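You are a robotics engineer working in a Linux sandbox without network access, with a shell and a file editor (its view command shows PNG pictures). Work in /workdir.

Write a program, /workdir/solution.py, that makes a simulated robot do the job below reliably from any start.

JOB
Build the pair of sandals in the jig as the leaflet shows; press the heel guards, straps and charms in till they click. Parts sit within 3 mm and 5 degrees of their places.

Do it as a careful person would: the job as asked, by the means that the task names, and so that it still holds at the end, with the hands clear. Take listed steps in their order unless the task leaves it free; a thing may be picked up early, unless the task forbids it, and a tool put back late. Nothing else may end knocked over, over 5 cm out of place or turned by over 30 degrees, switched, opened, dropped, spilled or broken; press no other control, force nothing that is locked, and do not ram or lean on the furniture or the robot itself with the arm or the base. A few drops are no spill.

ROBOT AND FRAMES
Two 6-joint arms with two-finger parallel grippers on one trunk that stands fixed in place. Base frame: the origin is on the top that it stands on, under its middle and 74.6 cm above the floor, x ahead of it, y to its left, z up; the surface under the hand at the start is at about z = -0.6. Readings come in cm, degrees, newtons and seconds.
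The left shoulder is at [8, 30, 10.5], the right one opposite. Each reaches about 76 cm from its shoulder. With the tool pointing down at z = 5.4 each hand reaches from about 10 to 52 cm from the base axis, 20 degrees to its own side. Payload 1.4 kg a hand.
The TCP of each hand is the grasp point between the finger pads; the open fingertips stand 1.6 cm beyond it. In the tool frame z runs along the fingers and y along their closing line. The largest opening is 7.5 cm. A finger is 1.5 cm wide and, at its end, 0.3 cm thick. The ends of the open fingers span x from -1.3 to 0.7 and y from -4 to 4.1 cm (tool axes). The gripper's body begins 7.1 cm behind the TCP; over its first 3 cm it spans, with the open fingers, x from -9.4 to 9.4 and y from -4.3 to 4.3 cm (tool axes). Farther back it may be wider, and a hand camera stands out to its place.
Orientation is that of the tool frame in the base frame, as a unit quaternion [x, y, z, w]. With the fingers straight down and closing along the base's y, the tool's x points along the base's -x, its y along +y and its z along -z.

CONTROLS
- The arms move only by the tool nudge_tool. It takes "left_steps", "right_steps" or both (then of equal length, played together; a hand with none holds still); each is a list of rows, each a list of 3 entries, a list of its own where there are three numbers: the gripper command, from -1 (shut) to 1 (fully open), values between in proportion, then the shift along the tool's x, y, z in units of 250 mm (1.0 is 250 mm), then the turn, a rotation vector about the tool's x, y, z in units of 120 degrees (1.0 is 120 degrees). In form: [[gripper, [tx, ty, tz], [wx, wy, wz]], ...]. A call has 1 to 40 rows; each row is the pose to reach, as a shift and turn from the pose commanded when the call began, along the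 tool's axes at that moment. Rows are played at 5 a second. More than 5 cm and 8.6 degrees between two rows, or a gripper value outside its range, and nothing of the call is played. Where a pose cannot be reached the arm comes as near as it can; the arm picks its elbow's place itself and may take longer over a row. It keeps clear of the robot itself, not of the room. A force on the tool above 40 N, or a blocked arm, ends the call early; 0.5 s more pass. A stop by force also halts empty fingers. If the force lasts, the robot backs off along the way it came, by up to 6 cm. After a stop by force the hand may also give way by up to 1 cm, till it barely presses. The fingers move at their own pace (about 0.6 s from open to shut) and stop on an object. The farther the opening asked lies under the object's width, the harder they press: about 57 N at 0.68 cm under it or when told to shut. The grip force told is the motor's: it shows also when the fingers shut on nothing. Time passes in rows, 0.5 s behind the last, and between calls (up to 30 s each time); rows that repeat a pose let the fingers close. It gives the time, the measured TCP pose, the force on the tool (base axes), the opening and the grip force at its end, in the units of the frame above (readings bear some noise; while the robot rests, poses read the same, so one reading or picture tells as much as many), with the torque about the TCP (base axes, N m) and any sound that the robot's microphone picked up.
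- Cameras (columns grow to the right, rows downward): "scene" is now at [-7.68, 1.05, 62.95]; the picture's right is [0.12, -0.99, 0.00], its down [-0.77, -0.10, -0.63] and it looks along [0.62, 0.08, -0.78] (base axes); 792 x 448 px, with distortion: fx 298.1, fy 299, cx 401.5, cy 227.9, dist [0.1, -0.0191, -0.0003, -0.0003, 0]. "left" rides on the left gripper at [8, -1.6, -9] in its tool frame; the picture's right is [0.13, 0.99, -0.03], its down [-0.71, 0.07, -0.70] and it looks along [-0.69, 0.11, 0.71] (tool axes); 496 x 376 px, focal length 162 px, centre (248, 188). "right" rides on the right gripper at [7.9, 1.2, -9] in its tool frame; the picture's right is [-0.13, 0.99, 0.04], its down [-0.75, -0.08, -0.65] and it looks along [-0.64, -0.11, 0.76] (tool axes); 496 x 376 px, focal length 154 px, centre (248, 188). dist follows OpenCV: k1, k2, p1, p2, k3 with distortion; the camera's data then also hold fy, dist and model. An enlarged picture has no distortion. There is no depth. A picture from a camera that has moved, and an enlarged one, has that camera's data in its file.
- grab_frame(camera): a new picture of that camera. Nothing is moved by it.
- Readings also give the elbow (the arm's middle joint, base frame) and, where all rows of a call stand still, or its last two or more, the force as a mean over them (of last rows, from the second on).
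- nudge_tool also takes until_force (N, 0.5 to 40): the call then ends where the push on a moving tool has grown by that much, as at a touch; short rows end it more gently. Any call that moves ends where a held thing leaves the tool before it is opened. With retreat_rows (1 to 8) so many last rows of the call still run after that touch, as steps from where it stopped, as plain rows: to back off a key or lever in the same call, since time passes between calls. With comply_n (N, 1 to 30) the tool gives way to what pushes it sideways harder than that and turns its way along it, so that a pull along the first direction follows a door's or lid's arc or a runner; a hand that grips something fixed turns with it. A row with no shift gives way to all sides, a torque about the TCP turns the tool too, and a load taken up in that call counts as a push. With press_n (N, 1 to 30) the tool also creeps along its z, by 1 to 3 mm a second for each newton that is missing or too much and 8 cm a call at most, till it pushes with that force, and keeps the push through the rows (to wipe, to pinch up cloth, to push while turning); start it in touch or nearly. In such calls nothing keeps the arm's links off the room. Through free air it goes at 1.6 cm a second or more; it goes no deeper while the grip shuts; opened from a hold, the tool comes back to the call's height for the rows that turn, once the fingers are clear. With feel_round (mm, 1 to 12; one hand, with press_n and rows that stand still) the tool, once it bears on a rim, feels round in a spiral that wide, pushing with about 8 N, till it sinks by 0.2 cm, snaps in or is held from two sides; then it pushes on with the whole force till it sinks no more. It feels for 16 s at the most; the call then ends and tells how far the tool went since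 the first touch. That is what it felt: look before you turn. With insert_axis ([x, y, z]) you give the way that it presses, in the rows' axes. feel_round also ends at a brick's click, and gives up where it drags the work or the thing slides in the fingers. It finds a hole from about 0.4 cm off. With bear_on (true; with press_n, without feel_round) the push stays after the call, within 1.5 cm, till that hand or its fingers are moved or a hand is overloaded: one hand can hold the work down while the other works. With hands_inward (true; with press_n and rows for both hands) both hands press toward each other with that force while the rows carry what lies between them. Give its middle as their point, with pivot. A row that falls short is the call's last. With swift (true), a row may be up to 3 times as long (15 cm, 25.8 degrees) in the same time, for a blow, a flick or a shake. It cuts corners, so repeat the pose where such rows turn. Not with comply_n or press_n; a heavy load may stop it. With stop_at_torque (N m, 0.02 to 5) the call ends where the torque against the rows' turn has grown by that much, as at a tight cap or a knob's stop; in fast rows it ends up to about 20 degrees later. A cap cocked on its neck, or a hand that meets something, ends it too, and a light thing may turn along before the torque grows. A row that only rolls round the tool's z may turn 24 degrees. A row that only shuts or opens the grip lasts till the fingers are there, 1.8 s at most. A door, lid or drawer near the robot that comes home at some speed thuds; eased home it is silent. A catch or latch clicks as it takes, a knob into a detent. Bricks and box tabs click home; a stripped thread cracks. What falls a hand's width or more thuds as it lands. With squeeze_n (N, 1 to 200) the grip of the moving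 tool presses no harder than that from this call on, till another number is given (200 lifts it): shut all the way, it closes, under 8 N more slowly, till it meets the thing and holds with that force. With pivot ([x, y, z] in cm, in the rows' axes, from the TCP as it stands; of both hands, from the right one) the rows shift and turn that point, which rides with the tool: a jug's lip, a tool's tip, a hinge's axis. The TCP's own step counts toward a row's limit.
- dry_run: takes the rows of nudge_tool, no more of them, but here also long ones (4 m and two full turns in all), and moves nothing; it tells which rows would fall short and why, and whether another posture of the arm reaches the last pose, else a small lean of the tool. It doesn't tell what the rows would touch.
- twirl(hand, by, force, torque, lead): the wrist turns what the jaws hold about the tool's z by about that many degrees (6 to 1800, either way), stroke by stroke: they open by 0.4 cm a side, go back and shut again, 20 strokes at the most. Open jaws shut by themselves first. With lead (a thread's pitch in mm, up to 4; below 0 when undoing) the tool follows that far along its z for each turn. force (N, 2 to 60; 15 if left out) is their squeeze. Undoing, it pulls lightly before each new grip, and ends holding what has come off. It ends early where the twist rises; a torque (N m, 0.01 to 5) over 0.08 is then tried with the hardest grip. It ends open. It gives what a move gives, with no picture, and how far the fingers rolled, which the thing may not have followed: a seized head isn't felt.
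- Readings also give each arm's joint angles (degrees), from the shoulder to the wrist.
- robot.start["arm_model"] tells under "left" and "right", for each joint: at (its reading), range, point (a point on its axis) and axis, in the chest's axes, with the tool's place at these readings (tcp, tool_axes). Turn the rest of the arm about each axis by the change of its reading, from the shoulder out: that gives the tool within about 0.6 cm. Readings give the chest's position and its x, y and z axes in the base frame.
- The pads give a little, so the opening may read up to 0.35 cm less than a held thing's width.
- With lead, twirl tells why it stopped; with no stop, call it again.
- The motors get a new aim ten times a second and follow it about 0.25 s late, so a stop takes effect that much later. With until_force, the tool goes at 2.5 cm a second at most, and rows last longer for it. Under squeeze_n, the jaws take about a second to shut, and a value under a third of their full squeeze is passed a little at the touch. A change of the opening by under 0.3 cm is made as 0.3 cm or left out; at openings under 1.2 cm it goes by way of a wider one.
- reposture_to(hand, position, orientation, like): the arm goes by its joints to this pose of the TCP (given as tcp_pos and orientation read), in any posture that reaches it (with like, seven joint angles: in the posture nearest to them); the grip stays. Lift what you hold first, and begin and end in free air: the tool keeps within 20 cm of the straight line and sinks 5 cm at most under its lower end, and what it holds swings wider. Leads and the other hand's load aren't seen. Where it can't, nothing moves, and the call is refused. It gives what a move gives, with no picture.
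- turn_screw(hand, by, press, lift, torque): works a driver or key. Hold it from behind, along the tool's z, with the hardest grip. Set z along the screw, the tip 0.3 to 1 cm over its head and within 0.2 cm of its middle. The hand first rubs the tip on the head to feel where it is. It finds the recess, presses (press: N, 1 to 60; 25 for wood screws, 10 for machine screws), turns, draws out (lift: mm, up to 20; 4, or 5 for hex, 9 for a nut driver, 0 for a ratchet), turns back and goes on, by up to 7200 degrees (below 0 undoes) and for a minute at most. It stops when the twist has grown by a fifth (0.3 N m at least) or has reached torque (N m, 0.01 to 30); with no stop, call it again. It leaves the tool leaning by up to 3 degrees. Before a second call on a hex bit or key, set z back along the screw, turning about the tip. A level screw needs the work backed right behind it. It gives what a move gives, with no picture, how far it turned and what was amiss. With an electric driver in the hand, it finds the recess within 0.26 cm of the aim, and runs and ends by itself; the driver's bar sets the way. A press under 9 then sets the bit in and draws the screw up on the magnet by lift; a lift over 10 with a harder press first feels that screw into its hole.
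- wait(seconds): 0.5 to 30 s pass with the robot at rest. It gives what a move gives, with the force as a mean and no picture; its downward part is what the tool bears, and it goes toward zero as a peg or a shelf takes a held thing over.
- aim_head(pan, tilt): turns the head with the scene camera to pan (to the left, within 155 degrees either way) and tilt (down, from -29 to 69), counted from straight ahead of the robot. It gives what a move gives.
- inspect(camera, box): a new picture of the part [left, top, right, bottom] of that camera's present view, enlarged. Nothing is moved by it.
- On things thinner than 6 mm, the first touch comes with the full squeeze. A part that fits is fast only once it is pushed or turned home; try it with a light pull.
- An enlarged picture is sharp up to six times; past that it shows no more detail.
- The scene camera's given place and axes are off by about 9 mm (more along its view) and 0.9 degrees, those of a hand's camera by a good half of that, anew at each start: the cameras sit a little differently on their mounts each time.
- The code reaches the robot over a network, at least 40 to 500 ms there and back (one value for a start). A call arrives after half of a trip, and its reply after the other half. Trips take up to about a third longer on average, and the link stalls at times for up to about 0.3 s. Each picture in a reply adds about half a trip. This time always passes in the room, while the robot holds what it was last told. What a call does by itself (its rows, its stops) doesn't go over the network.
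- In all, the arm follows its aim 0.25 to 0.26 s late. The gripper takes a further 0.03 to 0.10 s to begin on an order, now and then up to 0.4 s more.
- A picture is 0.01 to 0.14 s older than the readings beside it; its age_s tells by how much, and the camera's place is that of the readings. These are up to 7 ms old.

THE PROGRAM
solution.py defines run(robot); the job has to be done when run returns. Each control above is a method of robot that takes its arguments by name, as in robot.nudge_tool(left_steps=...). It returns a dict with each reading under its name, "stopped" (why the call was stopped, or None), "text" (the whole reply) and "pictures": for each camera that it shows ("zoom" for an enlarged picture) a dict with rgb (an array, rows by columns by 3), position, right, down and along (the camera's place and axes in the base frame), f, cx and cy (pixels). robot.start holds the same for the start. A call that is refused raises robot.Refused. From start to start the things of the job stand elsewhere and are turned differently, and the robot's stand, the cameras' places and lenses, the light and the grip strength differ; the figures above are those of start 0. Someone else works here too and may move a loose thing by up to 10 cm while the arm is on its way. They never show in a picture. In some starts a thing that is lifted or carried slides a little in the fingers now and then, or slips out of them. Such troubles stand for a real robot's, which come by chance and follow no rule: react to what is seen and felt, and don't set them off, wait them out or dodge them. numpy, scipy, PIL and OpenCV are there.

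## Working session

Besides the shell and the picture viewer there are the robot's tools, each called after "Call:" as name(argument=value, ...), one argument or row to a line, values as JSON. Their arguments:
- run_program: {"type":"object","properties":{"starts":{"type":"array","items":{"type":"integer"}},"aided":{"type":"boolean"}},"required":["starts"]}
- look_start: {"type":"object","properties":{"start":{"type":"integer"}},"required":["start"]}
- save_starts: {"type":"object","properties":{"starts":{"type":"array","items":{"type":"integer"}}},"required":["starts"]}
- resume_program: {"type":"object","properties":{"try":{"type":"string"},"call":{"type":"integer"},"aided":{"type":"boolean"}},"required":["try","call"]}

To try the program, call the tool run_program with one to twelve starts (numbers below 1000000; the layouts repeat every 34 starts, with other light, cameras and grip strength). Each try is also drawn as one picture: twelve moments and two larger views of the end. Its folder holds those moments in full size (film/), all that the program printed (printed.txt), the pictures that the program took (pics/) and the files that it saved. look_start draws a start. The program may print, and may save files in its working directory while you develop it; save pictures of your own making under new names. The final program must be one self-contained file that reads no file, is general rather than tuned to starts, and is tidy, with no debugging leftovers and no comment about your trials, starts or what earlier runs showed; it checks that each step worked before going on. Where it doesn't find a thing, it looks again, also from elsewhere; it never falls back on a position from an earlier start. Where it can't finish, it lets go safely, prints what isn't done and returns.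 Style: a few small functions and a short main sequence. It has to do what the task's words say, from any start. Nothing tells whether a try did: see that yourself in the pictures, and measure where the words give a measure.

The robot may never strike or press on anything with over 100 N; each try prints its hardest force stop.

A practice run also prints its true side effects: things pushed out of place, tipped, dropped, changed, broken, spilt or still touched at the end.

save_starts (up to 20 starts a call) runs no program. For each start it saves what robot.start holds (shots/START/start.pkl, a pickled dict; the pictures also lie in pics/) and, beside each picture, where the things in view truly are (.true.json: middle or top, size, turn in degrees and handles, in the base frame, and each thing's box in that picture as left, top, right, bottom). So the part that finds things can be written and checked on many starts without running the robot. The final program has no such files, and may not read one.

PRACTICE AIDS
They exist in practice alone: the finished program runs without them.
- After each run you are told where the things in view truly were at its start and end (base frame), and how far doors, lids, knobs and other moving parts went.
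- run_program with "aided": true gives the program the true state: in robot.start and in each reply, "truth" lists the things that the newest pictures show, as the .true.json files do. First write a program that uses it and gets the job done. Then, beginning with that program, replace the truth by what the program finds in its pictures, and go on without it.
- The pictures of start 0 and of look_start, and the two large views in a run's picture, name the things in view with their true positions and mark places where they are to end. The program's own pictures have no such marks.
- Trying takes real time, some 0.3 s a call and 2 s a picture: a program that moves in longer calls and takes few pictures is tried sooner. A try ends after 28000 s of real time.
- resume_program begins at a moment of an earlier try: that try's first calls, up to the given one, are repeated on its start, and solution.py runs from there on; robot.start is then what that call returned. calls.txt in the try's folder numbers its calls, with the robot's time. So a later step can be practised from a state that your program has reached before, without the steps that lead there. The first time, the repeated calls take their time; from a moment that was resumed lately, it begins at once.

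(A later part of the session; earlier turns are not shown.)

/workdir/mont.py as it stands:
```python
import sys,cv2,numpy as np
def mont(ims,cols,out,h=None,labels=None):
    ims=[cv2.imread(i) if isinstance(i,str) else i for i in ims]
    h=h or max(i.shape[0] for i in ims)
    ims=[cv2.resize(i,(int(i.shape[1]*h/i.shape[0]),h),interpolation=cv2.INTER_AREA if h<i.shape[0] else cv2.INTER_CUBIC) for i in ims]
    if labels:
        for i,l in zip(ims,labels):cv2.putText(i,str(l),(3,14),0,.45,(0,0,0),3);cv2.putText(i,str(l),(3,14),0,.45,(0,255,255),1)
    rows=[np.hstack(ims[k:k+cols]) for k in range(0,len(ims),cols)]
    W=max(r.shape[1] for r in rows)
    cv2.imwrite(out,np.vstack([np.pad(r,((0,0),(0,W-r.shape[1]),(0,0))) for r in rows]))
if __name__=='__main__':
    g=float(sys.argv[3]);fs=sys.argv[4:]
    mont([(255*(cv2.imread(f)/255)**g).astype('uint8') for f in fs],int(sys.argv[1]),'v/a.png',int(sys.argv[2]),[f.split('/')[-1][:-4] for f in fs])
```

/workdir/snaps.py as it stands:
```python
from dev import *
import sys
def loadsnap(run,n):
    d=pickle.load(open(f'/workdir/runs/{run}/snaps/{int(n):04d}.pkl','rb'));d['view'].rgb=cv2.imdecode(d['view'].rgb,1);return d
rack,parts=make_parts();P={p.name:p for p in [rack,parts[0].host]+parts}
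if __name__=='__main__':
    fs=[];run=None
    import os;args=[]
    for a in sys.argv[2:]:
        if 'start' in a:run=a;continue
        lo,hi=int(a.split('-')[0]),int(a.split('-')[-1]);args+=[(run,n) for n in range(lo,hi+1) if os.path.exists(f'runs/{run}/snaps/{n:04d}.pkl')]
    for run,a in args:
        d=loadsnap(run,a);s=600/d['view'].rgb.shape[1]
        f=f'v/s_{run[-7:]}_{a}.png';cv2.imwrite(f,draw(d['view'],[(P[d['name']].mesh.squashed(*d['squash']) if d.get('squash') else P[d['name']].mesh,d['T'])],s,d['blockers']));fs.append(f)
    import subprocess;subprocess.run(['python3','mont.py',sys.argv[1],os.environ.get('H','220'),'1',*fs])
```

Call:
run_program(
  starts=[512,516,535,542,543,528,530,540,519,521,531,515],
)

```text
start 512: the program ran to its end; ended at 2646 s after 1200 calls; force stops 0; side effects: none; picture: runs/063_start512/film.png
truly, at the start (base frame, cm): left-foot sandal sole middle [23.2, 21.2, 0.6], turned -83.0 degrees; round heel cushion middle [36.2, -0.4, 0.0], turned -148.0 degrees; square toe cushion middle [11.4, -16.7, 0.0], turned -47.0 degrees; left-foot footbed middle [35.7, 8.7, 0.0], turned -73.0 degrees; right-foot sandal sole middle [47.9, -54.4, 0.6], turned -81.0 degrees; round heel cushion middle [21.4, -41.7, 0.0], turned 3.0 degrees; square toe cushion middle [53.9, -32.5, 0.0], turned -64.0 degrees; right-foot footbed middle [44.6, -40.1, 0.0], turned -57.0 degrees; orange heel guard middle [39.1, -32.0, 0.7], turned 87.0 degrees; orange sandal strap middle [21.5, -18.1, 1.9], turned -150.0 degrees; yellow star charm middle [64.8, -13.4, 0.3], turned -118.0 degrees; blue ball charm middle [13.9, -5.0, 0.3], turned -30.0 degrees; white cloud charm middle [52.0, -5.1, 0.1], turned -73.0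 degrees; teal heel guard middle [50.6, -61.1, 0.7], turned 5.0 degrees; teal sandal strap middle [64.7, -33.9, 1.9], turned 170.0 degrees; purple flower charm middle [51.3, -28.6, 0.3], turned -56.0 degrees
truly, at the end (base frame, cm): left-foot sandal sole middle [39.7, -11.0, 1.0], turned -75.0 degrees; round heel cushion middle [34.6, -12.4, 1.2], turned -9.0 degrees; left-foot footbed middle [40.0, -11.0, 2.0], turned -75.0 degrees; right-foot sandal sole middle [42.3, -20.7, 1.0], turned -75.0 degrees; right-foot footbed middle [42.5, -20.7, 2.0], turned -75.0 degrees; orange heel guard middle [33.0, -12.9, 2.6], turned -75.0 degrees; orange sandal strap middle [42.7, -10.2, 3.1], turned -75.0 degrees; yellow star charm middle [44.5, -9.8, 5.5], turned -145.0 degrees; blue ball charm middle [42.7, -10.2, 5.5], turned 179.0 degrees; white cloud charm middle [40.9, -10.7, 5.5], turned -74.0 degrees; teal heel guard middle [35.5, -22.5, 2.6], turned -76.0 degrees; teal sandal strap middle [45.2, -19.9, 3.1], turned -74.0 degrees; purple flower charm middle [47.1, -19.3, 5.5], turned -2.0 degrees; red heart charm middle [45.2, -19.9, 5.5], turned -72.0 degrees; green diamond charm middle [43.4, -20.4, 5.5], turned -164.0 degrees

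start 516: the program ran to its end; ended at 2290 s after 1114 calls; force stops 0; side effects: none; picture: runs/063_start516/film.png
truly, at the start (base frame, cm): left-foot sandal sole middle [42.9, 46.2, 0.4], turned -106.0 degrees; round heel cushion middle [29.2, 19.8, -0.3], turned -80.0 degrees; square toe cushion middle [34.0, 15.5, -0.3], turned 101.0 degrees; left-foot footbed middle [26.0, -31.7, -0.2], turned 111.0 degrees; right-foot sandal sole middle [50.3, -40.9, 0.4], turned 116.0 degrees; round heel cushion middle [10.3, 11.8, -0.3], turned -117.0 degrees; square toe cushion middle [20.0, -18.1, -0.3], turned -13.0 degrees; right-foot footbed middle [23.9, 28.6, -0.2], turned -86.0 degrees; orange heel guard middle [15.6, 8.5, 0.4], turned 111.0 degrees; orange sandal strap middle [38.4, 24.5, 1.6], turned -131.0 degrees; yellow star charm middle [49.3, 17.2, 0.0], turned 16.0 degrees; blue ball charm middle [56.3, -4.5, 0.0], turned 10.0 degrees; white cloud charm middle [36.1, -19.2, -0.1], turned -69.0 degrees; teal heel guard middle [18.6, -3.3, 0.4], turned 111.0 degrees; teal sandal strap middle [42.8, -19.6, 1.6], turned 34.0 degrees; purple flower charm middle [58.5, -19.0, 0.0], turned 174.0 degrees
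truly, at the end (base frame, cm): left-foot sandal sole middle [38.0, 7.8, 0.8], turned -90.0 degrees; square toe cushion middle [41.3, -2.3, 0.9], turned 89.0 degrees; left-foot footbed middle [38.1, 7.7, 1.8], turned -90.0 degrees; right-foot sandal sole middle [38.2, -2.3, 0.8], turned -90.0 degrees; right-foot footbed middle [38.3, -2.3, 1.8], turned -89.0 degrees; orange heel guard middle [30.9, 7.7, 2.3], turned -90.0 degrees; orange sandal strap middle [41.0, 7.7, 2.8], turned -91.0 degrees; yellow star charm middle [42.9, 7.8, 5.3], turned -17.0 degrees; blue ball charm middle [41.0, 7.7, 5.3], turned -154.0 degrees; white cloud charm middle [39.1, 7.8, 5.3], turned -89.0 degrees; teal heel guard middle [31.1, -2.3, 2.3], turned -89.0 degrees; teal sandal strap middle [41.2, -2.3, 2.8], turned -90.0 degrees; purple flower charm middle [43.1, -2.3, 5.3], turned 126.0 degrees; red heart charm middle [41.2, -2.3, 5.3], turned -88.0 degrees; green diamond charm middle [39.3, -2.3, 5.3], turned -180.0 degrees

start 535: the program ran to its end; ended at 2404 s after 1109 calls; force stops 0; side effects: none; picture: runs/063_start535/film.png
truly, at the start (base frame, cm): left-foot sandal sole middle [34.4, 56.4, 0.4], turned 82.0 degrees; round heel cushion middle [22.9, 5.7, -0.2], turned 115.0 degrees; square toe cushion middle [15.0, 6.5, -0.2], turned -147.0 degrees; left-foot footbed middle [16.2, -16.1, -0.2], turned -22.0 degrees; right-foot sandal sole middle [46.8, -30.7, 0.4], turned 115.0 degrees; round heel cushion middle [29.1, -3.6, -0.2], turned -55.0 degrees; square toe cushion middle [44.4, -11.5, -0.2], turned -99.0 degrees; right-foot footbed middle [42.7, 35.7, -0.2], turned -71.0 degrees; orange heel guard middle [36.2, -8.4, 0.5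], turned 56.0 degrees; orange sandal strap middle [60.7, 4.6, 1.7], turned -34.0 degrees; yellow star charm middle [48.6, -12.9, 0.1], turned 147.0 degrees; blue ball charm middle [58.0, -3.8, 0.1], turned 26.0 degrees; white cloud charm middle [23.1, 12.8, -0.1], turned -152.0 degrees; teal heel guard middle [20.4, 21.1, 0.5], turned -152.0 degrees; teal sandal strap middle [27.4, 33.4, 1.7], turned -63.0 degrees; purple flower charm middle [50.4, 5.8, 0.0], turned 155.0 degrees
truly, at the end (base frame, cm): left-foot sandal sole middle [39.5, 17.3, 0.8], turned -96.0 degrees; left-foot footbed middle [39.8, 17.3, 1.8], turned -97.0 degrees; right-foot sandal sole middle [38.7, 7.3, 0.8], turned -96.0 degrees; right-foot footbed middle [38.8, 7.2, 1.8], turned -96.0 degrees; orange heel guard middle [32.5, 18.0, 2.4], turned -96.0 degrees; orange sandal strap middle [42.5, 16.9, 2.9], turned -96.0 degrees; yellow star charm middle [44.5, 16.6, 5.4], turned -165.0 degrees; blue ball charm middle [42.5, 16.9, 5.4], turned 174.0 degrees; white cloud charm middle [40.7, 17.1, 5.4], turned -96.0 degrees; teal heel guard middle [31.7, 8.1, 2.4], turned -95.0 degrees; teal sandal strap middle [41.7, 7.0, 2.9], turned -96.0 degrees; purple flower charm middle [43.6, 6.8, 5.4], turned -95.0 degrees; red heart charm middle [41.7, 7.0, 5.4], turned -94.0 degrees; green diamond charm middle [39.8, 7.2, 5.4], turned 174.0 degrees

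start 542: the program ran to its end; ended at 3045 s after 1327 calls; force stops 0; side effects: none; picture: runs/063_start542/film.png
truly, at the start (base frame, cm): left-foot sandal sole middle [50.4, 62.1, 1.1], turned 0.0 degrees; round heel cushion middle [25.9, 7.9, 0.4], turned 149.0 degrees; square toe cushion middle [29.7, 27.6, 0.4], turned -81.0 degrees; left-foot footbed middle [38.9, -9.9, 0.5], turned 111.0 degrees; right-foot sandal sole middle [26.8, -20.2, 1.1], turned -88.0 degrees; round heel cushion middle [17.5, 24.8, 0.4], turned -87.0 degrees; square toe cushion middle [53.4, -3.2, 0.4], turned -174.0 degrees; right-foot footbed middle [25.2, 43.4, 0.5], turned 23.0 degrees; orange heel guard middle [13.8, 15.5, 1.1], turned 141.0 degrees; orange sandal strap middle [63.7, 18.1, 2.3], turned 143.0 degrees; yellow star charm middle [65.3, 7.3, 0.7], turned 20.0 degrees; blue ball charm middle [53.9, 36.1, 0.7], turned 32.0 degrees; white cloud charm middle [42.0, 3.1, 0.6], turned -123.0 degrees; teal heel guard middle [38.9, 41.7, 1.1], turned -130.0 degrees; teal sandal strap middle [14.1, -5.0, 2.3], turned -82.0 degrees; purple flower charm middle [54.9, -3.7, 1.5], turned 51.0 degrees
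truly, at the end (base frame, cm): left-foot sandal sole middle [41.1, 22.6, 1.5], turned -103.0 degrees; square toe cushion middle [44.3, 21.9, 1.6], turned -103.0 degrees; left-foot footbed middle [41.3, 22.6, 2.5], turned -103.0 degrees; right-foot sandal sole middle [39.0, 12.8, 1.5], turned -102.0 degrees; square toe cushion middle [42.2, 12.2, 1.6], turned 79.0 degrees; right-foot footbed middle [39.2, 12.8, 2.5], turned -101.0 degrees; orange heel guard middle [34.3, 24.1, 3.0], turned -102.0 degrees; orange sandal strap middle [44.1, 21.9, 3.5], turned -102.0 degrees; yellow star charm middle [45.9, 21.6, 6.0], turned 44.0 degrees; blue ball charm middle [44.1, 21.9, 6.0], turned -98.0 degrees; white cloud charm middle [42.3, 22.3, 6.0], turned -101.0 degrees; teal heel guard middle [32.1, 14.2, 3.0], turned -100.0 degrees; teal sandal strap middle [42.0, 12.2, 3.5], turned -101.0 degrees; purple flower charm middle [43.9, 11.8, 6.0], turned -102.0 degrees; red heart charm middle [42.0, 12.2, 6.0], turned -103.0 degrees; green diamond charm middle [40.1, 12.6, 6.0], turned 78.0 degrees

start 543: the program ran to its end; ended at 5100 s after 2779 calls; force stops 0; side effects: sandal left strap on the floor; picture: runs/063_start543/film.png
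truly, at the start (base frame, cm): left-foot sandal sole middle [25.7, 40.0, 1.0], turned 119.0 degrees; round heel cushion middle [36.5, -18.3, 0.3], turned -53.0 degrees; square toe cushion middle [19.9, -8.9, 0.3], turned 162.0 degrees; left-foot footbed middle [35.1, 18.2, 0.4], turned -28.0 degrees; right-foot sandal sole middle [14.9, -46.3, 1.0], turned 141.0 degrees; round heel cushion middle [22.6, -23.2, 0.3], turned -158.0 degrees; square toe cushion middle [44.1, 21.9, 0.3], turned -82.0 degrees; right-foot footbed middle [49.3, -23.8, 0.4], turned 34.0 degrees; orange heel guard middle [14.3, 2.5, 1.0], turned 126.0 degrees; orange sandal strap middle [65.0, -10.0, 2.3], turned 45.0 degrees; yellow star charm middle [57.9, 4.2, 0.7], turned 116.0 degrees; blue ball charm middle [54.2, 17.0, 0.7], turned 87.0 degrees; white cloud charm middle [57.9, -8.7, 0.5], turned -151.0 degrees; teal heel guard middle [12.1, -13.6, 1.0], turned 104.0 degrees; teal sandal strap middle [49.8, 31.1, 2.3], turned 131.0 degrees; purple flower charm middle [53.3, 11.6, 0.7], turned 50.0 degrees
truly, at the end (base frame, cm): left-foot sandal sole middle [38.0, 2.4, 1.4], turned -98.0 degrees; left-foot footbed middle [38.2, 2.3, 2.4], turned -98.0 degrees; right-foot sandal sole middle [36.7, -7.6, 1.4], turned -99.0 degrees; square toe cushion middle [41.2, 1.9, 1.5], turned -99.0 degrees; right-foot footbed middle [36.9, -7.6, 2.4], turned -98.0 degrees; orange heel guard middle [31.1, 3.4, 3.0], turned -98.0 degrees; orange sandal strap middle [-14.0, -123.9, -71.7], turned -77.0 degrees; yellow star charm middle [37.0, -33.3, 0.7], turned 152.0 degrees; white cloud charm middle [32.3, -45.1, 0.5], turned 142.0 degrees; teal heel guard middle [29.7, -6.5, 3.0], turned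 -98.0 degrees; teal sandal strap middle [49.8, 31.1, 2.3], turned 131.0 degrees; purple flower charm middle [38.7, 34.5, 0.7], turned -165.0 degrees; red heart charm middle [22.2, 0.7, 0.7], turned 179.0 degrees; green diamond charm middle [29.8, -23.6, 0.7], turned 67.0 degrees
Stopped: the orange strap is not in sight. Not fitted: orange strap, teal strap, white cloud charm, blue ball charm, yellow star charm, green diamond charm, red heart charm, purple flower charm.

start 528: the program ran to its end; ended at 2982 s after 1286 calls; force stops 0; side effects: none; picture: runs/063_start528/film.png
truly, at the start (base frame, cm): left-foot sandal sole middle [15.8, -48.2, 0.7], turned -100.0 degrees; round heel cushion middle [7.3, -5.9, 0.1], turned -110.0 degrees; square toe cushion middle [14.7, 7.1, 0.1], turned 100.0 degrees; left-foot footbed middle [35.2, 25.1, 0.1], turned -109.0 degrees; right-foot sandal sole middle [38.0, 38.8, 0.7], turned 90.0 degrees; round heel cushion middle [36.6, -34.8, 0.1], turned 72.0 degrees; square toe cushion middle [49.6, -16.0, 0.1], turned -25.0 degrees; right-foot footbed middle [23.8, -28.5, 0.1], turned -123.0 degrees; orange heel guard middle [15.5, -3.9, 0.7], turned -108.0 degrees; orange sandal strap middle [53.8, -0.1, 2.0], turned -81.0 degrees; yellow star charm middle [31.5, -10.4, 0.8], turned -100.0 degrees; blue ball charm middle [18.1, 3.3, 0.4], turned -44.0 degrees; white cloud charm middle [35.1, -18.9, 0.2], turned -53.0 degrees; teal heel guard middle [-2.5, -26.9, 0.7], turned -22.0 degrees; teal sandal strap middle [39.4, -27.1, 2.0], turned -158.0 degrees; purple flower charm middle [47.2, -20.5, 0.4], turned 92.0 degrees
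truly, at the end (base frame, cm): left-foot sandal sole middle [32.1, 1.2, 1.1], turned -99.0 degrees; left-foot footbed middle [32.3, 1.1, 2.1], turned -99.0 degrees; right-foot sandal sole middle [30.6, -8.8, 1.1], turned -99.0 degrees; right-foot footbed middle [30.8, -8.7, 2.1], turned -99.0 degrees; orange heel guard middle [25.2, 2.2, 2.7], turned -98.0 degrees; orange sandal strap middle [35.1, 0.7, 3.2], turned -98.0 degrees; yellow star charm middle [36.9, 0.5, 5.6], turned 45.0 degrees; blue ball charm middle [35.1, 0.7, 5.6], turned -67.0 degrees; white cloud charm middle [33.3, 1.0, 5.6], turned -98.0 degrees; teal heel guard middle [23.7, -7.6, 2.7], turned -99.0 degrees; teal sandal strap middle [33.6, -9.2, 3.2], turned -99.0 degrees; purple flower charm middle [35.5, -9.5, 5.6], turned -173.0 degrees; red heart charm middle [33.6, -9.2, 5.6], turned -100.0 degrees; green diamond charm middle [31.7, -8.9, 5.6], turned -8.0 degrees

start 530: the program ran to its end; ended at 2236 s after 957 calls; force stops 0; side effects: none; picture: runs/063_start530/film.png
truly, at the start (base frame, cm): left-foot sandal sole middle [40.9, 61.3, 1.0], turned -171.0 degrees; round heel cushion middle [36.8, -16.4, 0.3], turned -126.0 degrees; square toe cushion middle [15.1, 22.5, 0.3], turned 119.0 degrees; left-foot footbed middle [49.6, 56.7, 0.4], turned 175.0 degrees; right-foot sandal sole middle [18.4, -19.2, 1.0], turned 168.0 degrees; round heel cushion middle [25.8, 42.4, 0.3], turned -131.0 degrees; square toe cushion middle [48.7, -0.3, 0.3], turned -1.0 degrees; right-foot footbed middle [37.0, 0.8, 0.4], turned -102.0 degrees; orange heel guard middle [39.6, 37.8, 1.0], turned 33.0 degrees; orange sandal strap middle [17.3, 8.9, 2.3], turned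 168.0 degrees; yellow star charm middle [35.8, 2.1, 1.6], turned -75.0 degrees; blue ball charm middle [50.7, 37.5, 0.7], turned 138.0 degrees; white cloud charm middle [45.4, 38.5, 0.5], turned 71.0 degrees; teal heel guard middle [63.6, 11.8, 1.0], turned -78.0 degrees; teal sandal strap middle [12.9, 46.3, 2.3], turned -174.0 degrees; purple flower charm middle [20.8, 27.8, 0.7], turned 163.0 degrees
truly, at the end (base frame, cm): left-foot sandal sole middle [37.5, 27.6, 1.4], turned -95.0 degrees; left-foot footbed middle [37.7, 27.5, 2.4], turned -95.0 degrees; right-foot sandal sole middle [36.5, 17.6, 1.4], turned -96.0 degrees; round heel cushion middle [31.1, 18.2, 1.5], turned -132.0 degrees; square toe cushion middle [39.8, 17.3, 1.5], turned -95.0 degrees; right-foot footbed middle [36.7, 17.6, 2.4], turned -96.0 degrees; orange heel guard middle [30.5, 28.2, 3.0], turned -96.0 degrees; orange sandal strap middle [40.5, 27.3, 3.5], turned -94.0 degrees; yellow star charm middle [42.5, 27.1, 5.9], turned -94.0 degrees; blue ball charm middle [40.5, 27.3, 5.9], turned 19.0 degrees; white cloud charm middle [38.7, 27.4, 5.9], turned -94.0 degrees; teal heel guard middle [29.5, 18.3, 3.0], turned -97.0 degrees; teal sandal strap middle [39.5, 17.3, 3.5], turned -96.0 degrees; purple flower charm middle [41.4, 17.1, 5.9], turned -96.0 degrees; red heart charm middle [39.5, 17.3, 5.9], turned -93.0 degrees; green diamond charm middle [37.6, 17.5, 5.9], turned -96.0 degrees

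start 540: the program ran to its end; ended at 3287 s after 1372 calls; force stops 0; side effects: none; picture: runs/063_start540/film.png
truly, at the start (base frame, cm): left-foot sandal sole middle [33.4, -27.0, 1.0], turned -83.0 degrees; round heel cushion middle [19.1, 18.9, 0.4], turned -29.0 degrees; square toe cushion middle [20.8, 36.3, 0.4], turned -130.0 degrees; left-foot footbed middle [47.6, 46.7, 0.4], turned 77.0 degrees; right-foot sandal sole middle [40.9, 61.9, 1.0], turned -134.0 degrees; round heel cushion middle [28.5, 1.2, 0.4], turned -16.0 degrees; square toe cushion middle [13.9, 26.2, 0.4], turned 72.0 degrees; right-foot footbed middle [45.5, -14.0, 0.4], turned 74.0 degrees; orange heel guard middle [14.5, 45.7, 1.0], turned -97.0 degrees; orange sandal strap middle [52.1, 34.0, 2.3], turned -68.0 degrees; yellow star charm middle [60.2, 5.2, 0.7], turned -23.0 degrees; blue ball charm middle [25.9, 22.8, 0.7], turned -54.0 degrees; white cloud charm middle [60.4, 11.2, 0.5], turned 154.0 degrees; teal heel guard middle [62.6, 23.1, 1.0], turned -89.0 degrees; teal sandal strap middle [28.0, -15.0, 2.3], turned -106.0 degrees; purple flower charm middle [29.2, 33.9, 0.7], turned 133.0 degrees
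truly, at the end (base frame, cm): left-foot sandal sole middle [40.2, 23.5, 1.4], turned -101.0 degrees; left-foot footbed middle [40.4, 23.4, 2.4], turned -101.0 degrees; right-foot sandal sole middle [38.4, 13.6, 1.4], turned -100.0 degrees; right-foot footbed middle [38.6, 13.6, 2.4], turned -100.0 degrees; orange heel guard middle [33.3, 24.8, 3.0], turned -101.0 degrees; orange sandal strap middle [43.2, 22.9, 3.5], turned -100.0 degrees; yellow star charm middle [45.1, 22.6, 5.9], turned -28.0 degrees; blue ball charm middle [43.2, 22.9, 5.9], turned -35.0 degrees; white cloud charm middle [41.4, 23.3, 5.9], turned -99.0 degrees; teal heel guard middle [31.5, 14.9, 3.0], turned -100.0 degrees; teal sandal strap middle [41.4, 13.1, 3.5], turned -101.0 degrees; purple flower charm middle [43.2, 12.8, 5.9], turned 44.0 degrees; red heart charm middle [41.4, 13.2, 5.9], turned -99.0 degrees; green diamond charm middle [39.5, 13.5, 5.9], turned -101.0 degrees

start 519: the program ran to its end; ended at 2950 s after 1202 calls; force stops 1, the hardest at 40 N; side effects: none; picture: runs/063_start519/film.png
truly, at the start (base frame, cm): left-foot sandal sole middle [55.0, -31.1, 0.1], turned 17.0 degrees; round heel cushion middle [17.7, 13.9, -0.6], turned -138.0 degrees; square toe cushion middle [20.5, -1.0, -0.6], turned 65.0 degrees; left-foot footbed middle [13.6, 46.0, -0.5], turned 169.0 degrees; right-foot sandal sole middle [31.0, 36.7, 0.1], turned -87.0 degrees; round heel cushion middle [43.3, -22.3, -0.6], turned 76.0 degrees; square toe cushion middle [14.6, 30.7, -0.6], turned 31.0 degrees; right-foot footbed middle [23.1, -20.5, -0.5], turned -113.0 degrees; orange heel guard middle [60.6, 7.4, 0.1], turned 147.0 degrees; orange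 sandal strap middle [39.1, 29.7, 1.3], turned -164.0 degrees; yellow star charm middle [26.6, -6.0, -0.3], turned 94.0 degrees; blue ball charm middle [38.1, 4.9, 0.1], turned 149.0 degrees; white cloud charm middle [47.7, 17.2, -0.4], turned -130.0 degrees; teal heel guard middle [59.5, -11.3, 0.1], turned 14.0 degrees; teal sandal strap middle [20.5, -37.0, 1.3], turned 93.0 degrees; red heart charm middle [61.5, -5.0, -0.2], turned -64.0 degrees
truly, at the end (base frame, cm): left-foot sandal sole middle [36.1, 14.5, 0.5], turned -78.0 degrees; left-foot footbed middle [36.3, 14.5, 1.5], turned -78.0 degrees; right-foot sandal sole middle [38.0, 4.5, 0.5], turned -78.0 degrees; right-foot footbed middle [38.2, 4.6, 1.5], turned -79.0 degrees; orange heel guard middle [29.3, 12.9, 2.1], turned -77.0 degrees; orange sandal strap middle [39.1, 15.1, 2.6], turned -77.0 degrees; yellow star charm middle [41.0, 15.4, 5.0], turned -150.0 degrees; blue ball charm middle [39.1, 15.1, 5.0], turned -166.0 degrees; white cloud charm middle [37.3, 14.7, 5.0], turned -77.0 degrees; teal heel guard middle [31.1, 3.2, 2.0], turned -80.0 degrees; teal sandal strap middle [41.0, 5.2, 2.6], turned -79.0 degrees; purple flower charm middle [42.9, 5.5, 5.0], turned -150.0 degrees; red heart charm middle [41.0, 5.2, 5.0], turned -77.0 degrees; green diamond charm middle [39.1, 4.8, 5.0], turned -167.0 degrees

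start 521: the program ran to its end; ended at 3068 s after 1271 calls; force stops 0; side effects: none; picture: runs/063_start521/film.png
truly, at the start (base frame, cm): left-foot sandal sole middle [23.8, -26.5, 0.3], turned -165.0 degrees; round heel cushion middle [22.6, 21.4, -0.4], turned 46.0 degrees; square toe cushion middle [40.9, 34.1, -0.4], turned -26.0 degrees; left-foot footbed middle [36.1, 49.4, -0.3], turned -81.0 degrees; right-foot sandal sole middle [41.8, 62.0, 0.3], turned 85.0 degrees; round heel cushion middle [20.1, 4.2, -0.4], turned 12.0 degrees; square toe cushion middle [18.2, 25.1, -0.4], turned 176.0 degrees; right-foot footbed middle [34.5, -11.9, -0.3], turned 0.0 degrees; orange heel guard middle [22.6, 38.1, 0.3], turned 20.0 degrees; orange sandal strap middle [55.8, 32.4, 1.5], turned 31.0 degrees; yellow star charm middle [65.4, 7.2, -0.1], turned 85.0 degrees; blue ball charm middle [54.8, 25.6, -0.1], turned -77.0 degrees; white cloud charm middle [25.4, 30.5, -0.2], turned 95.0 degrees; teal heel guard middle [62.0, 3.2, 0.3], turned 102.0 degrees; teal sandal strap middle [47.1, -11.7, 1.5], turned -162.0 degrees; purple flower charm middle [46.3, 10.4, 0.3], turned -11.0 degrees
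truly, at the end (base frame, cm): left-foot sandal sole middle [42.6, 21.3, 0.7], turned -102.0 degrees; square toe cushion middle [43.7, 10.8, 0.8], turned -102.0 degrees; left-foot footbed middle [42.8, 21.2, 1.7], turned -102.0 degrees; right-foot sandal sole middle [40.5, 11.5, 0.7], turned -102.0 degrees; right-foot footbed middle [40.7, 11.4, 1.7], turned -102.0 degrees; orange heel guard middle [35.7, 22.8, 2.3], turned -102.0 degrees; orange sandal strap middle [45.6, 20.7, 2.8], turned -102.0 degrees; yellow star charm middle [47.4, 20.3, 5.2], turned 44.0 degrees; blue ball charm middle [45.6, 20.7, 5.2], turned 157.0 degrees; white cloud charm middle [43.8, 21.1, 5.2], turned -101.0 degrees; teal heel guard middle [33.6, 13.0, 2.3], turned -102.0 degrees; teal sandal strap middle [43.4, 10.9, 2.8], turned -102.0 degrees; purple flower charm middle [45.3, 10.5, 5.2], turned 43.0 degrees; red heart charm middle [43.4, 10.9, 5.2], turned -106.0 degrees; green diamond charm middle [41.6, 11.3, 5.2], turned 78.0 degrees

start 531: the program ran to its end; ended at 2491 s after 1003 calls; force stops 0; side effects: none; picture: runs/063_start531/film.png
truly, at the start (base frame, cm): left-foot sandal sole middle [52.4, -40.3, 0.4], turned -171.0 degrees; round heel cushion middle [16.1, 12.1, -0.3], turned 171.0 degrees; square toe cushion middle [38.0, 24.0, -0.3], turned -77.0 degrees; left-foot footbed middle [24.0, 26.4, -0.2], turned -98.0 degrees; round heel cushion middle [14.9, -27.4, -0.3], turned -49.0 degrees; square toe cushion middle [12.4, 2.8, -0.3], turned -1.0 degrees; right-foot footbed middle [32.3, -29.2, -0.2], turned -42.0 degrees; orange heel guard middle [58.7, -8.6, 0.4], turned -160.0 degrees; orange sandal strap middle [55.6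, 10.2, 1.6], turned 122.0 degrees; yellow star charm middle [25.2, 19.2, 0.0], turned -30.0 degrees; blue ball charm middle [41.6, -8.8, 0.0], turned -161.0 degrees; white cloud charm middle [25.5, -19.7, -0.1], turned -168.0 degrees; teal heel guard middle [17.1, -1.7, 0.4], turned -159.0 degrees; teal sandal strap middle [37.8, 34.1, 1.6], turned -155.0 degrees; purple flower charm middle [56.6, -1.7, 0.0], turned 55.0 degrees; red heart charm middle [29.0, -10.9, 0.1], turned 58.0 degrees
truly, at the end (base frame, cm): left-foot sandal sole middle [32.4, 8.2, 0.8], turned -79.0 degrees; square toe cushion middle [37.5, -1.0, 0.9], turned -77.0 degrees; left-foot footbed middle [32.6, 8.3, 1.8], turned -79.0 degrees; right-foot sandal sole middle [34.4, -1.6, 0.8], turned -78.0 degrees; right-foot footbed middle [34.5, -1.6, 1.8], turned -79.0 degrees; orange heel guard middle [25.5, 6.8, 2.4], turned -78.0 degrees; orange sandal strap middle [35.3, 8.8, 2.9], turned -78.0 degrees; yellow star charm middle [37.1, 9.1, 5.3], turned 139.0 degrees; blue ball charm middle [35.3, 8.8, 5.3], turned 171.0 degrees; white cloud charm middle [33.5, 8.4, 5.3], turned -78.0 degrees; teal heel guard middle [27.5, -3.0, 2.4], turned -78.0 degrees; teal sandal strap middle [37.3, -1.0, 2.9], turned -79.0 degrees; purple flower charm middle [39.2, -0.6, 5.3], turned -7.0 degrees; red heart charm middle [37.3, -1.0, 5.3], turned -79.0 degrees; green diamond charm middle [35.5, -1.4, 5.3], turned 11.0 degrees; leaflet middle [52.6, 41.8, 12.6], turned -79.0 degrees

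start 515: the program ran to its end; ended at 3011 s after 1396 calls; force stops 0; side effects: none; picture: runs/063_start515/film.png
truly, at the start (base frame, cm): left-foot sandal sole middle [16.7, 15.5, 0.9], turned 87.0 degrees; round heel cushion middle [64.6, -34.7, 0.3], turned 146.0 degrees; square toe cushion middle [40.1, 5.8, 0.3], turned -141.0 degrees; left-foot footbed middle [15.1, 1.3, 0.3], turned 70.0 degrees; right-foot sandal sole middle [58.6, -61.6, 0.9], turned 164.0 degrees; round heel cushion middle [69.0, -18.3, 0.3], turned 61.0 degrees; square toe cushion middle [34.6, 11.0, 0.3], turned -9.0 degrees; right-foot footbed middle [23.8, -35.3, 0.3], turned -159.0 degrees; orange heel guard middle [18.9, -19.2, 0.9], turned 96.0 degrees; orange sandal strap middle [31.5, 1.3, 2.2], turned 1.0 degrees; yellow star charm middle [27.1, -37.4, 1.5], turned -27.0 degrees; blue ball charm middle [49.0, 1.5, 0.6], turned 64.0 degrees; white cloud charm middle [23.4, -25.4, 0.4], turned 72.0 degrees; teal heel guard middle [23.6, -6.2, 0.9], turned 174.0 degrees; teal sandal strap middle [54.1, -35.0, 2.2], turned -127.0 degrees; purple flower charm middle [67.1, -21.6, 0.6], turned 95.0 degrees
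truly, at the end (base frame, cm): left-foot sandal sole middle [40.4, -13.8, 1.3], turned -79.0 degrees; square toe cushion middle [43.6, -13.2, 1.5], turned -80.0 degrees; left-foot footbed middle [40.6, -13.7, 2.3], turned -80.0 degrees; right-foot sandal sole middle [42.3, -23.6, 1.3], turned -79.0 degrees; round heel cushion middle [35.1, -14.8, 1.5], turned 78.0 degrees; square toe cushion middle [45.5, -22.9, 1.5], turned -78.0 degrees; right-foot footbed middle [42.5, -23.5, 2.3], turned -78.0 degrees; orange heel guard middle [33.5, -15.1, 2.9], turned -80.0 degrees; orange sandal strap middle [43.3, -13.2, 3.4], turned -79.0 degrees; yellow star charm middle [45.3, -12.9, 5.8], turned -77.0 degrees; blue ball charm middle [43.3, -13.2, 5.8], turned -145.0 degrees; white cloud charm middle [41.5, -13.6, 5.8], turned -77.0 degrees; teal heel guard middle [35.4, -25.0, 2.9], turned -79.0 degrees; teal sandal strap middle [45.3, -23.0, 3.4], turned -78.0 degrees; purple flower charm middle [47.1, -22.6, 5.8], turned 137.0 degrees; red heart charm middle [45.2, -23.0, 5.8], turned -77.0 degrees
```

```bash
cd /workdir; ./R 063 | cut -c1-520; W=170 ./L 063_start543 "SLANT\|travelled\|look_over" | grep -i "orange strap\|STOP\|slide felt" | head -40
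```

```text
512 1200 O|rhea a|wclo a|ysta a|||lrou <gone@277>lD.mm||||gdia a<moved@427>a|||ogua aD.mmF|lfoo m|ogua a<drop@577>aaD.mm|lfoo m|tgua aD.mmF|rfoo m|tgua aaD.mm|rfoo m|||wclo a.D.m|bbal D....m||||
515 1396 O|wclo |rhea a|bbal a|rrou S|gdia a|pflo a<moved@220>a|lrou SSSSSa||rsol SaD.m|||rrou D<miss@504>D<sit@518>D.m||lfoo D<drop@590>lD.m|ysta a||ogua aa<sit@696>laD.mmF|lfoo m|ogua aaD.mm|lfoo m|tgua aD.mmF|rfoo m|tgua aaaD<sit@993>|rfoo m||rfoo m|||wclo aaa.D...m|||||
516 1114 O|rhea a|ysta a|bbal a|gdia a|pflo a<moved@224><gone@233>llll|||||||||ogua aaD.mmF|lfoo m|ogua aaD.mm|lfoo m|tgua aaD.mm|rfoo m|||wclo a...D..m|||||pflo aaD.m
519 1202 O|lfoo l|wclo |pflo lll|bbal a|wclo a|rhea Sa|ogua a<FORCE@227>a||||||rsqu a<sit@420>D..m|pflo a|||ogua aaD.mm|lfoo m|tgua aaaD.mm|rfoo m||tstr D......a<sit@837>aD.mm|wclo a...D...m|||||
521 1271 O|pflo a|bbal a|tgua a<moved@166><gone@176>la|ysta a|||||||lfoo D.mmm<seat@489>m||ogua aD.mmF|lfoo m|ogua aaD.mm|lfoo m|tgua aD.m<seat@721>|rfoo m|tgua D.mmF|rfoo m|tgua aaD.mm|rfoo m|||wclo aaaaa.D.m|||||
528 1286 O|rhea a|ysta a|pflo a|rsqu a|ostr a||||||rsqu D<moved@401><gone@410>llllD.m|lfoo D<drop@465>lD.m||ogua aaD.mm|lfoo m|tgua SSaaD...<entry@735>|rfoo mm|tgua <gone@772>llllaD.mm|rfoo mm|||wclo a.aD..m||||rhea D.....mm|
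530 957 O|bbal a|gdia a|tgua a||||||||ysta a||ogua aaD.mm|lfoo m||rfoo mm|||wclo aa.D...m||ysta D....m|||pflo D....m
531 1003 O|pflo a|ogua a|ostr a|gdia a<moved@192>Sa|||||rrou D<moved@374>D.m|||||lfoo m||rfoo m|||wclo aa.D...m|||gdia aD.......m|rhea aD....m|
535 1109 O|gdia S|pflo a<moved@155><gone@163>l|gdia a|pflo a|bbal a|ostr a|lsol a<moved@259><gone@265>lD.m||||||lfoo aD.mmm||ogua aaD.mm|lfoo m|tgua aaD.mm|rfoo mm|||wclo a<drop@816>laa.D..m|||||
540 1372 O|tgua Sa|wclo a<miss@172>a<miss@189>a<miss@208>a<miss@226>|ysta a|wclo a<miss@261>Sa<miss@292>a<moved@304>a<miss@322>Sa<miss@355><gone@368>l<gone@378>a<nohand@397><nohand@401>S<white cloud charm the left arm is held up@406><nohand@406><nohand@411>Sa<miss@441>a<white cloud charm the left arm is held up@448>S<white cloud charm the left arm is held up@450>Sa<sit@477>|lsol a<moved@491><gone@498>laaD.m||||||||ogua aD.mmF|lfoo m|ogua aaD.mm|lfoo m||rfoo mm|||wclo aaa...D..m|||||
542 1327 O|bbal a|pflo a<moved@148>a|ostr a|ysta a|lsol D<miss@238><gone@245>llD.m|||||rsqu D.mmm||||lfoo m|tgua aaD.mmF|rfoo m|tgua aaD...<entry@775>|rfoo m||rfoo m|ostr D...mm||wclo aa...D.m||||rhea aaaaaaaaD..mm|
543 2779 O|pflo a|bbal a|ysta a|wclo a<miss@210>a<reach@217>a<reach@220>Sa<miss@250>a<miss@264>a|ostr a<sit@303>|||||||||ogua aaD.mm|lfoo m||rfoo m|ostr <gone@695>l36<unseen@841>l36<unseen@990>l36<unseen@1138>l36<unseen@1287>l36<unseen@1436>l36<unseen@1585>l36<unseen@1734>l36<unseen@1882>l36<unseen@2031>l36<unseen@2180>l36<unseen@2329>l36<unseen@2478>l36<unseen@2627>l36<unseen@2776> GAVE@2779 
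111 rec orange strap .86 [-.08 .36 -.16 .51 .31 .04] tilt .77 low .06 
229 slide felt -.11 tip -.11
288 == orange strap real 487 cpu 62
288 aside orange strap right 25.11 None [49.87 -.39] tilt .0 .0 tool 48.0 48.0 pad [1.72 -.19] w 6.13 7.23
293 refit orange strap .7 [.05 .14 -.02 .5 .39 -.05]
300 gripped orange strap width 3.53 of 6.13 force 4.0 [.04 .14 .3 .3 .06 -.01]
302 refit orange strap .23 [.19 -.26 -.02 4.05 -2.92 1.81]
303 refit orange strap .25 [.59 -.35 .35 -8.65 -2.59 -15.81]
303 TROUBLE orange strap the orange strap does not sit in the hand as it should
303 put orange strap None 1.32 lean .0 grasp off [. . . . . .]
307 refit orange strap .23 [-.26 -.07 -.02 -4.04 -2.78 2.69]
308 refit orange strap .21 [.09 -.06 .53 9.45 9.01 -7.76]
688 == orange strap real 1162 cpu 97
690 rec orange strap .01 [-.29 2.73 2.66 9.21 3.4 -61.51] tilt 9.35 low 2.25 
692 rec orange strap .01 [-2.13 1.56 .83 37.88 21.76 4.31] tilt 43.68 low -.35 
695 rec orange strap -.01 [1.58 .85 5.04 162.69 -14.97 19.96] tilt 159.26 low .13 
695 TROUBLE orange strap the orange strap is not where it was seen
841 TROUBLE orange strap the orange strap is not in sight
990 TROUBLE orange strap the orange strap is not in sight
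1138 TROUBLE orange strap the orange strap is not in sight
1287 TROUBLE orange strap the orange strap is not in sight
1436 TROUBLE orange strap the orange strap is not in sight
1585 TROUBLE orange strap the orange strap is not in sight
1734 TROUBLE orange strap the orange strap is not in sight
1882 TROUBLE orange strap the orange strap is not in sight
2031 TROUBLE orange strap the orange strap is not in sight
2180 TROUBLE orange strap the orange strap is not in sight
2329 TROUBLE orange strap the orange strap is not in sight
2478 TROUBLE orange strap the orange strap is not in sight
2627 TROUBLE orange strap the orange strap is not in sight
2776 TROUBLE orange strap the orange strap is not in sight
```

```bash
cd /workdir; awk '$1>=293&&$1<=315' runs/063_start543/log.txt | cut -c1-150 | grep -v recog; H=300 python3 snaps.py 5 063_start543 288-308
```

```text
293 670s   refit orange strap 0.7 [ 0.05  0.14 -0.02  0.5   0.39 -0.05]
294 673s   felt inf 
295 676s   settle 0.23 [ 0.19  0.08 -0.14 -0.01 -0.03 -0.13]
296 679s   settle 0.14 [ 0.01 -0.09 -0.17 -0.27 -0.08  0.16]
297 683s   settle 0.26 [ 0.01 -0.13 -0.36 -0.4  -0.25 -0.  ]
298 686s   settle 0.14 [-0.07 -0.08 -0.12 -0.26  0.02  0.13]
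300 690s  gripped orange strap width 3.53 of 6.13 force 4.0 [ 0.04  0.14  0.3   0.3   0.06 -0.01]
302 692s   refit orange strap 0.23 [ 0.19 -0.26 -0.02  4.05 -2.92  1.81]
303 692s   refit orange strap 0.25 [  0.59  -0.35   0.35  -8.65  -2.59 -15.81]
303 692s TROUBLE orange strap the orange strap does not sit in the hand as it should
303 692s  put orange strap None 1.32 lean 0.0 grasp off [0. 0. 0. 0. 0. 0.]
306 707s   travelled True 0.55
307 707s   refit orange strap 0.23 [-0.26 -0.07 -0.02 -4.04 -2.78  2.69]
308 707s   refit orange strap 0.21 [ 0.09 -0.06  0.53  9.45  9.01 -7.76]
311 716s == left sole real 535 cpu 65
314 721s  aside left sole left 6.33 None [-52.32 -15.  ] tilt 0.0 0.0 tool 0.0 0.0 pad [1.21 1.65] w 6.56 7.5
```

View /workdir/v/a.png

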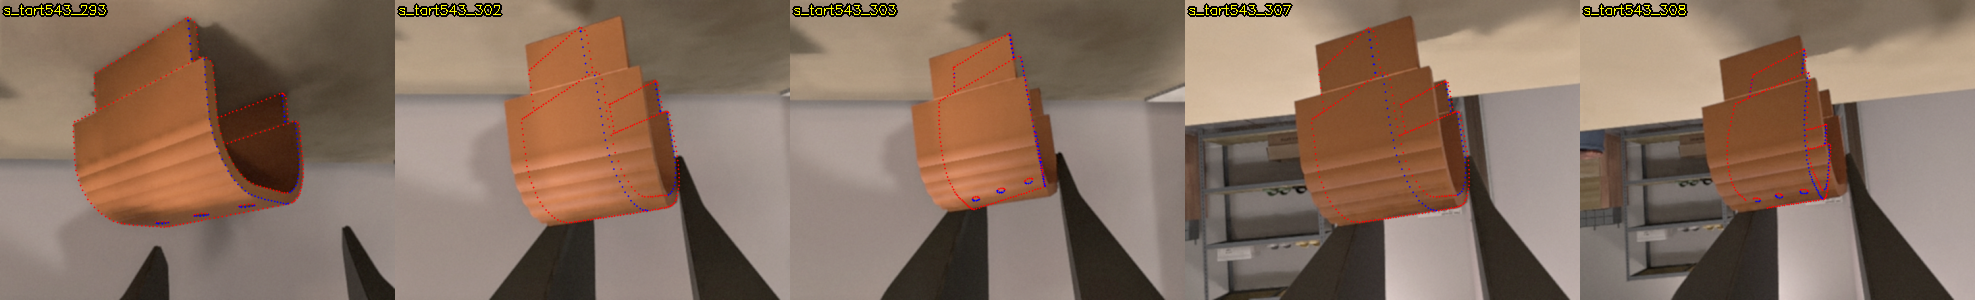

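```bash
cd /workdir; grep -H "heard" runs/06[0-9]*/log.txt runs/05[89]*/log.txt | grep -v "heard: snap$" | cut -c6-110 | head -40; ls runs/063_start543/film; awk '$1>=311&&$1<=690' runs/063_start543/log.txt | grep "aside\|direct" | cut -c1-100
```

```text
060_start396/log.txt:529 1068s    TEXT heard: pop
062_start505/log.txt:716 1599s    TEXT heard: pop
063_start519/log.txt:1033 2554s    TEXT heard: pop
063_start543/log.txt:360 832s    TEXT heard: thud, thud, thud
058_start338/log.txt:966 2154s    TEXT heard: thud | stopped in row 1 (right hand): the held thing left t
059_start343/log.txt:1160 2732s    TEXT heard: pop
00_0s.png
01_185s.png
02_736s.png
03_1385s.png
04_2088s.png
05_2582s.png
06_3276s.png
07_3811s.png
08_4126s.png
09_4379s.png
10_4632s.png
11_5100s.png
314 721s  aside left sole left 6.33 None [-52.32 -15.  ] tilt 0.0 0.0 tool 0.0 0.0 pad [1.21 1.65] w
333 771s  direct left sole left 1.53 jig [-5.  0.] tilt 0.0 0.0 tool 0.0 0.0 pad [-1.07  1.65] w 6.5
361 832s  direct right sole right 0.94 jig [5. 0.] tilt 0.0 0.0 tool 0.0 0.0 pad [-1.07  1.65] w 6.5
388 883s  direct left round cushion right 5.24 sole [-5.   -5.42] tilt 0.0 0.0 tool 0.0 0.0 pad [0.0
415 933s  direct left square cushion left 5.05 sole [-5.    3.18] tilt 0.0 0.0 tool 6.0 6.0 pad [0.4
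445 995s  direct right round cushion right 4.78 sole [ 5.   -5.42] tilt 0.0 0.0 tool 0.0 0.0 pad [0.
469 1032s  direct right square cushion right 4.02 sole [5.   3.18] tilt 0.0 0.0 tool 0.0 0.0 pad [0.
497 1089s  direct left footbed left 2.51 sole [-5.  0.] tilt 0.0 0.0 tool 6.0 6.0 pad [0.28 1.57] w 
522 1145s  direct right footbed right 3.88 sole [5. 0.] tilt 0.0 0.0 tool 0.0 0.0 pad [1.75 1.59] w 
548 1207s  aside orange heel guard left 23.92 None [-22.91  -6.  ] tilt 90.0 90.0 tool 6.65 6.65 pad
566 1251s  aside orange heel guard left 10.88 None [-24.84  -8.01] tilt 90.0 179.82 tool 45.38 44.82
585 1294s  direct orange heel guard left 1.63 sole [-5.   -5.63] tilt 180.0 180.0 tool 0.0 0.0 pad [
626 1378s  aside teal heel guard right 11.68 None [  3.93 -23.31] tilt 90.26 179.82 tool 39.75 49.82
645 1420s  direct teal heel guard left 1.93 sole [ 5.   -5.63] tilt 180.0 180.0 tool 10.0 10.0 pad [
```

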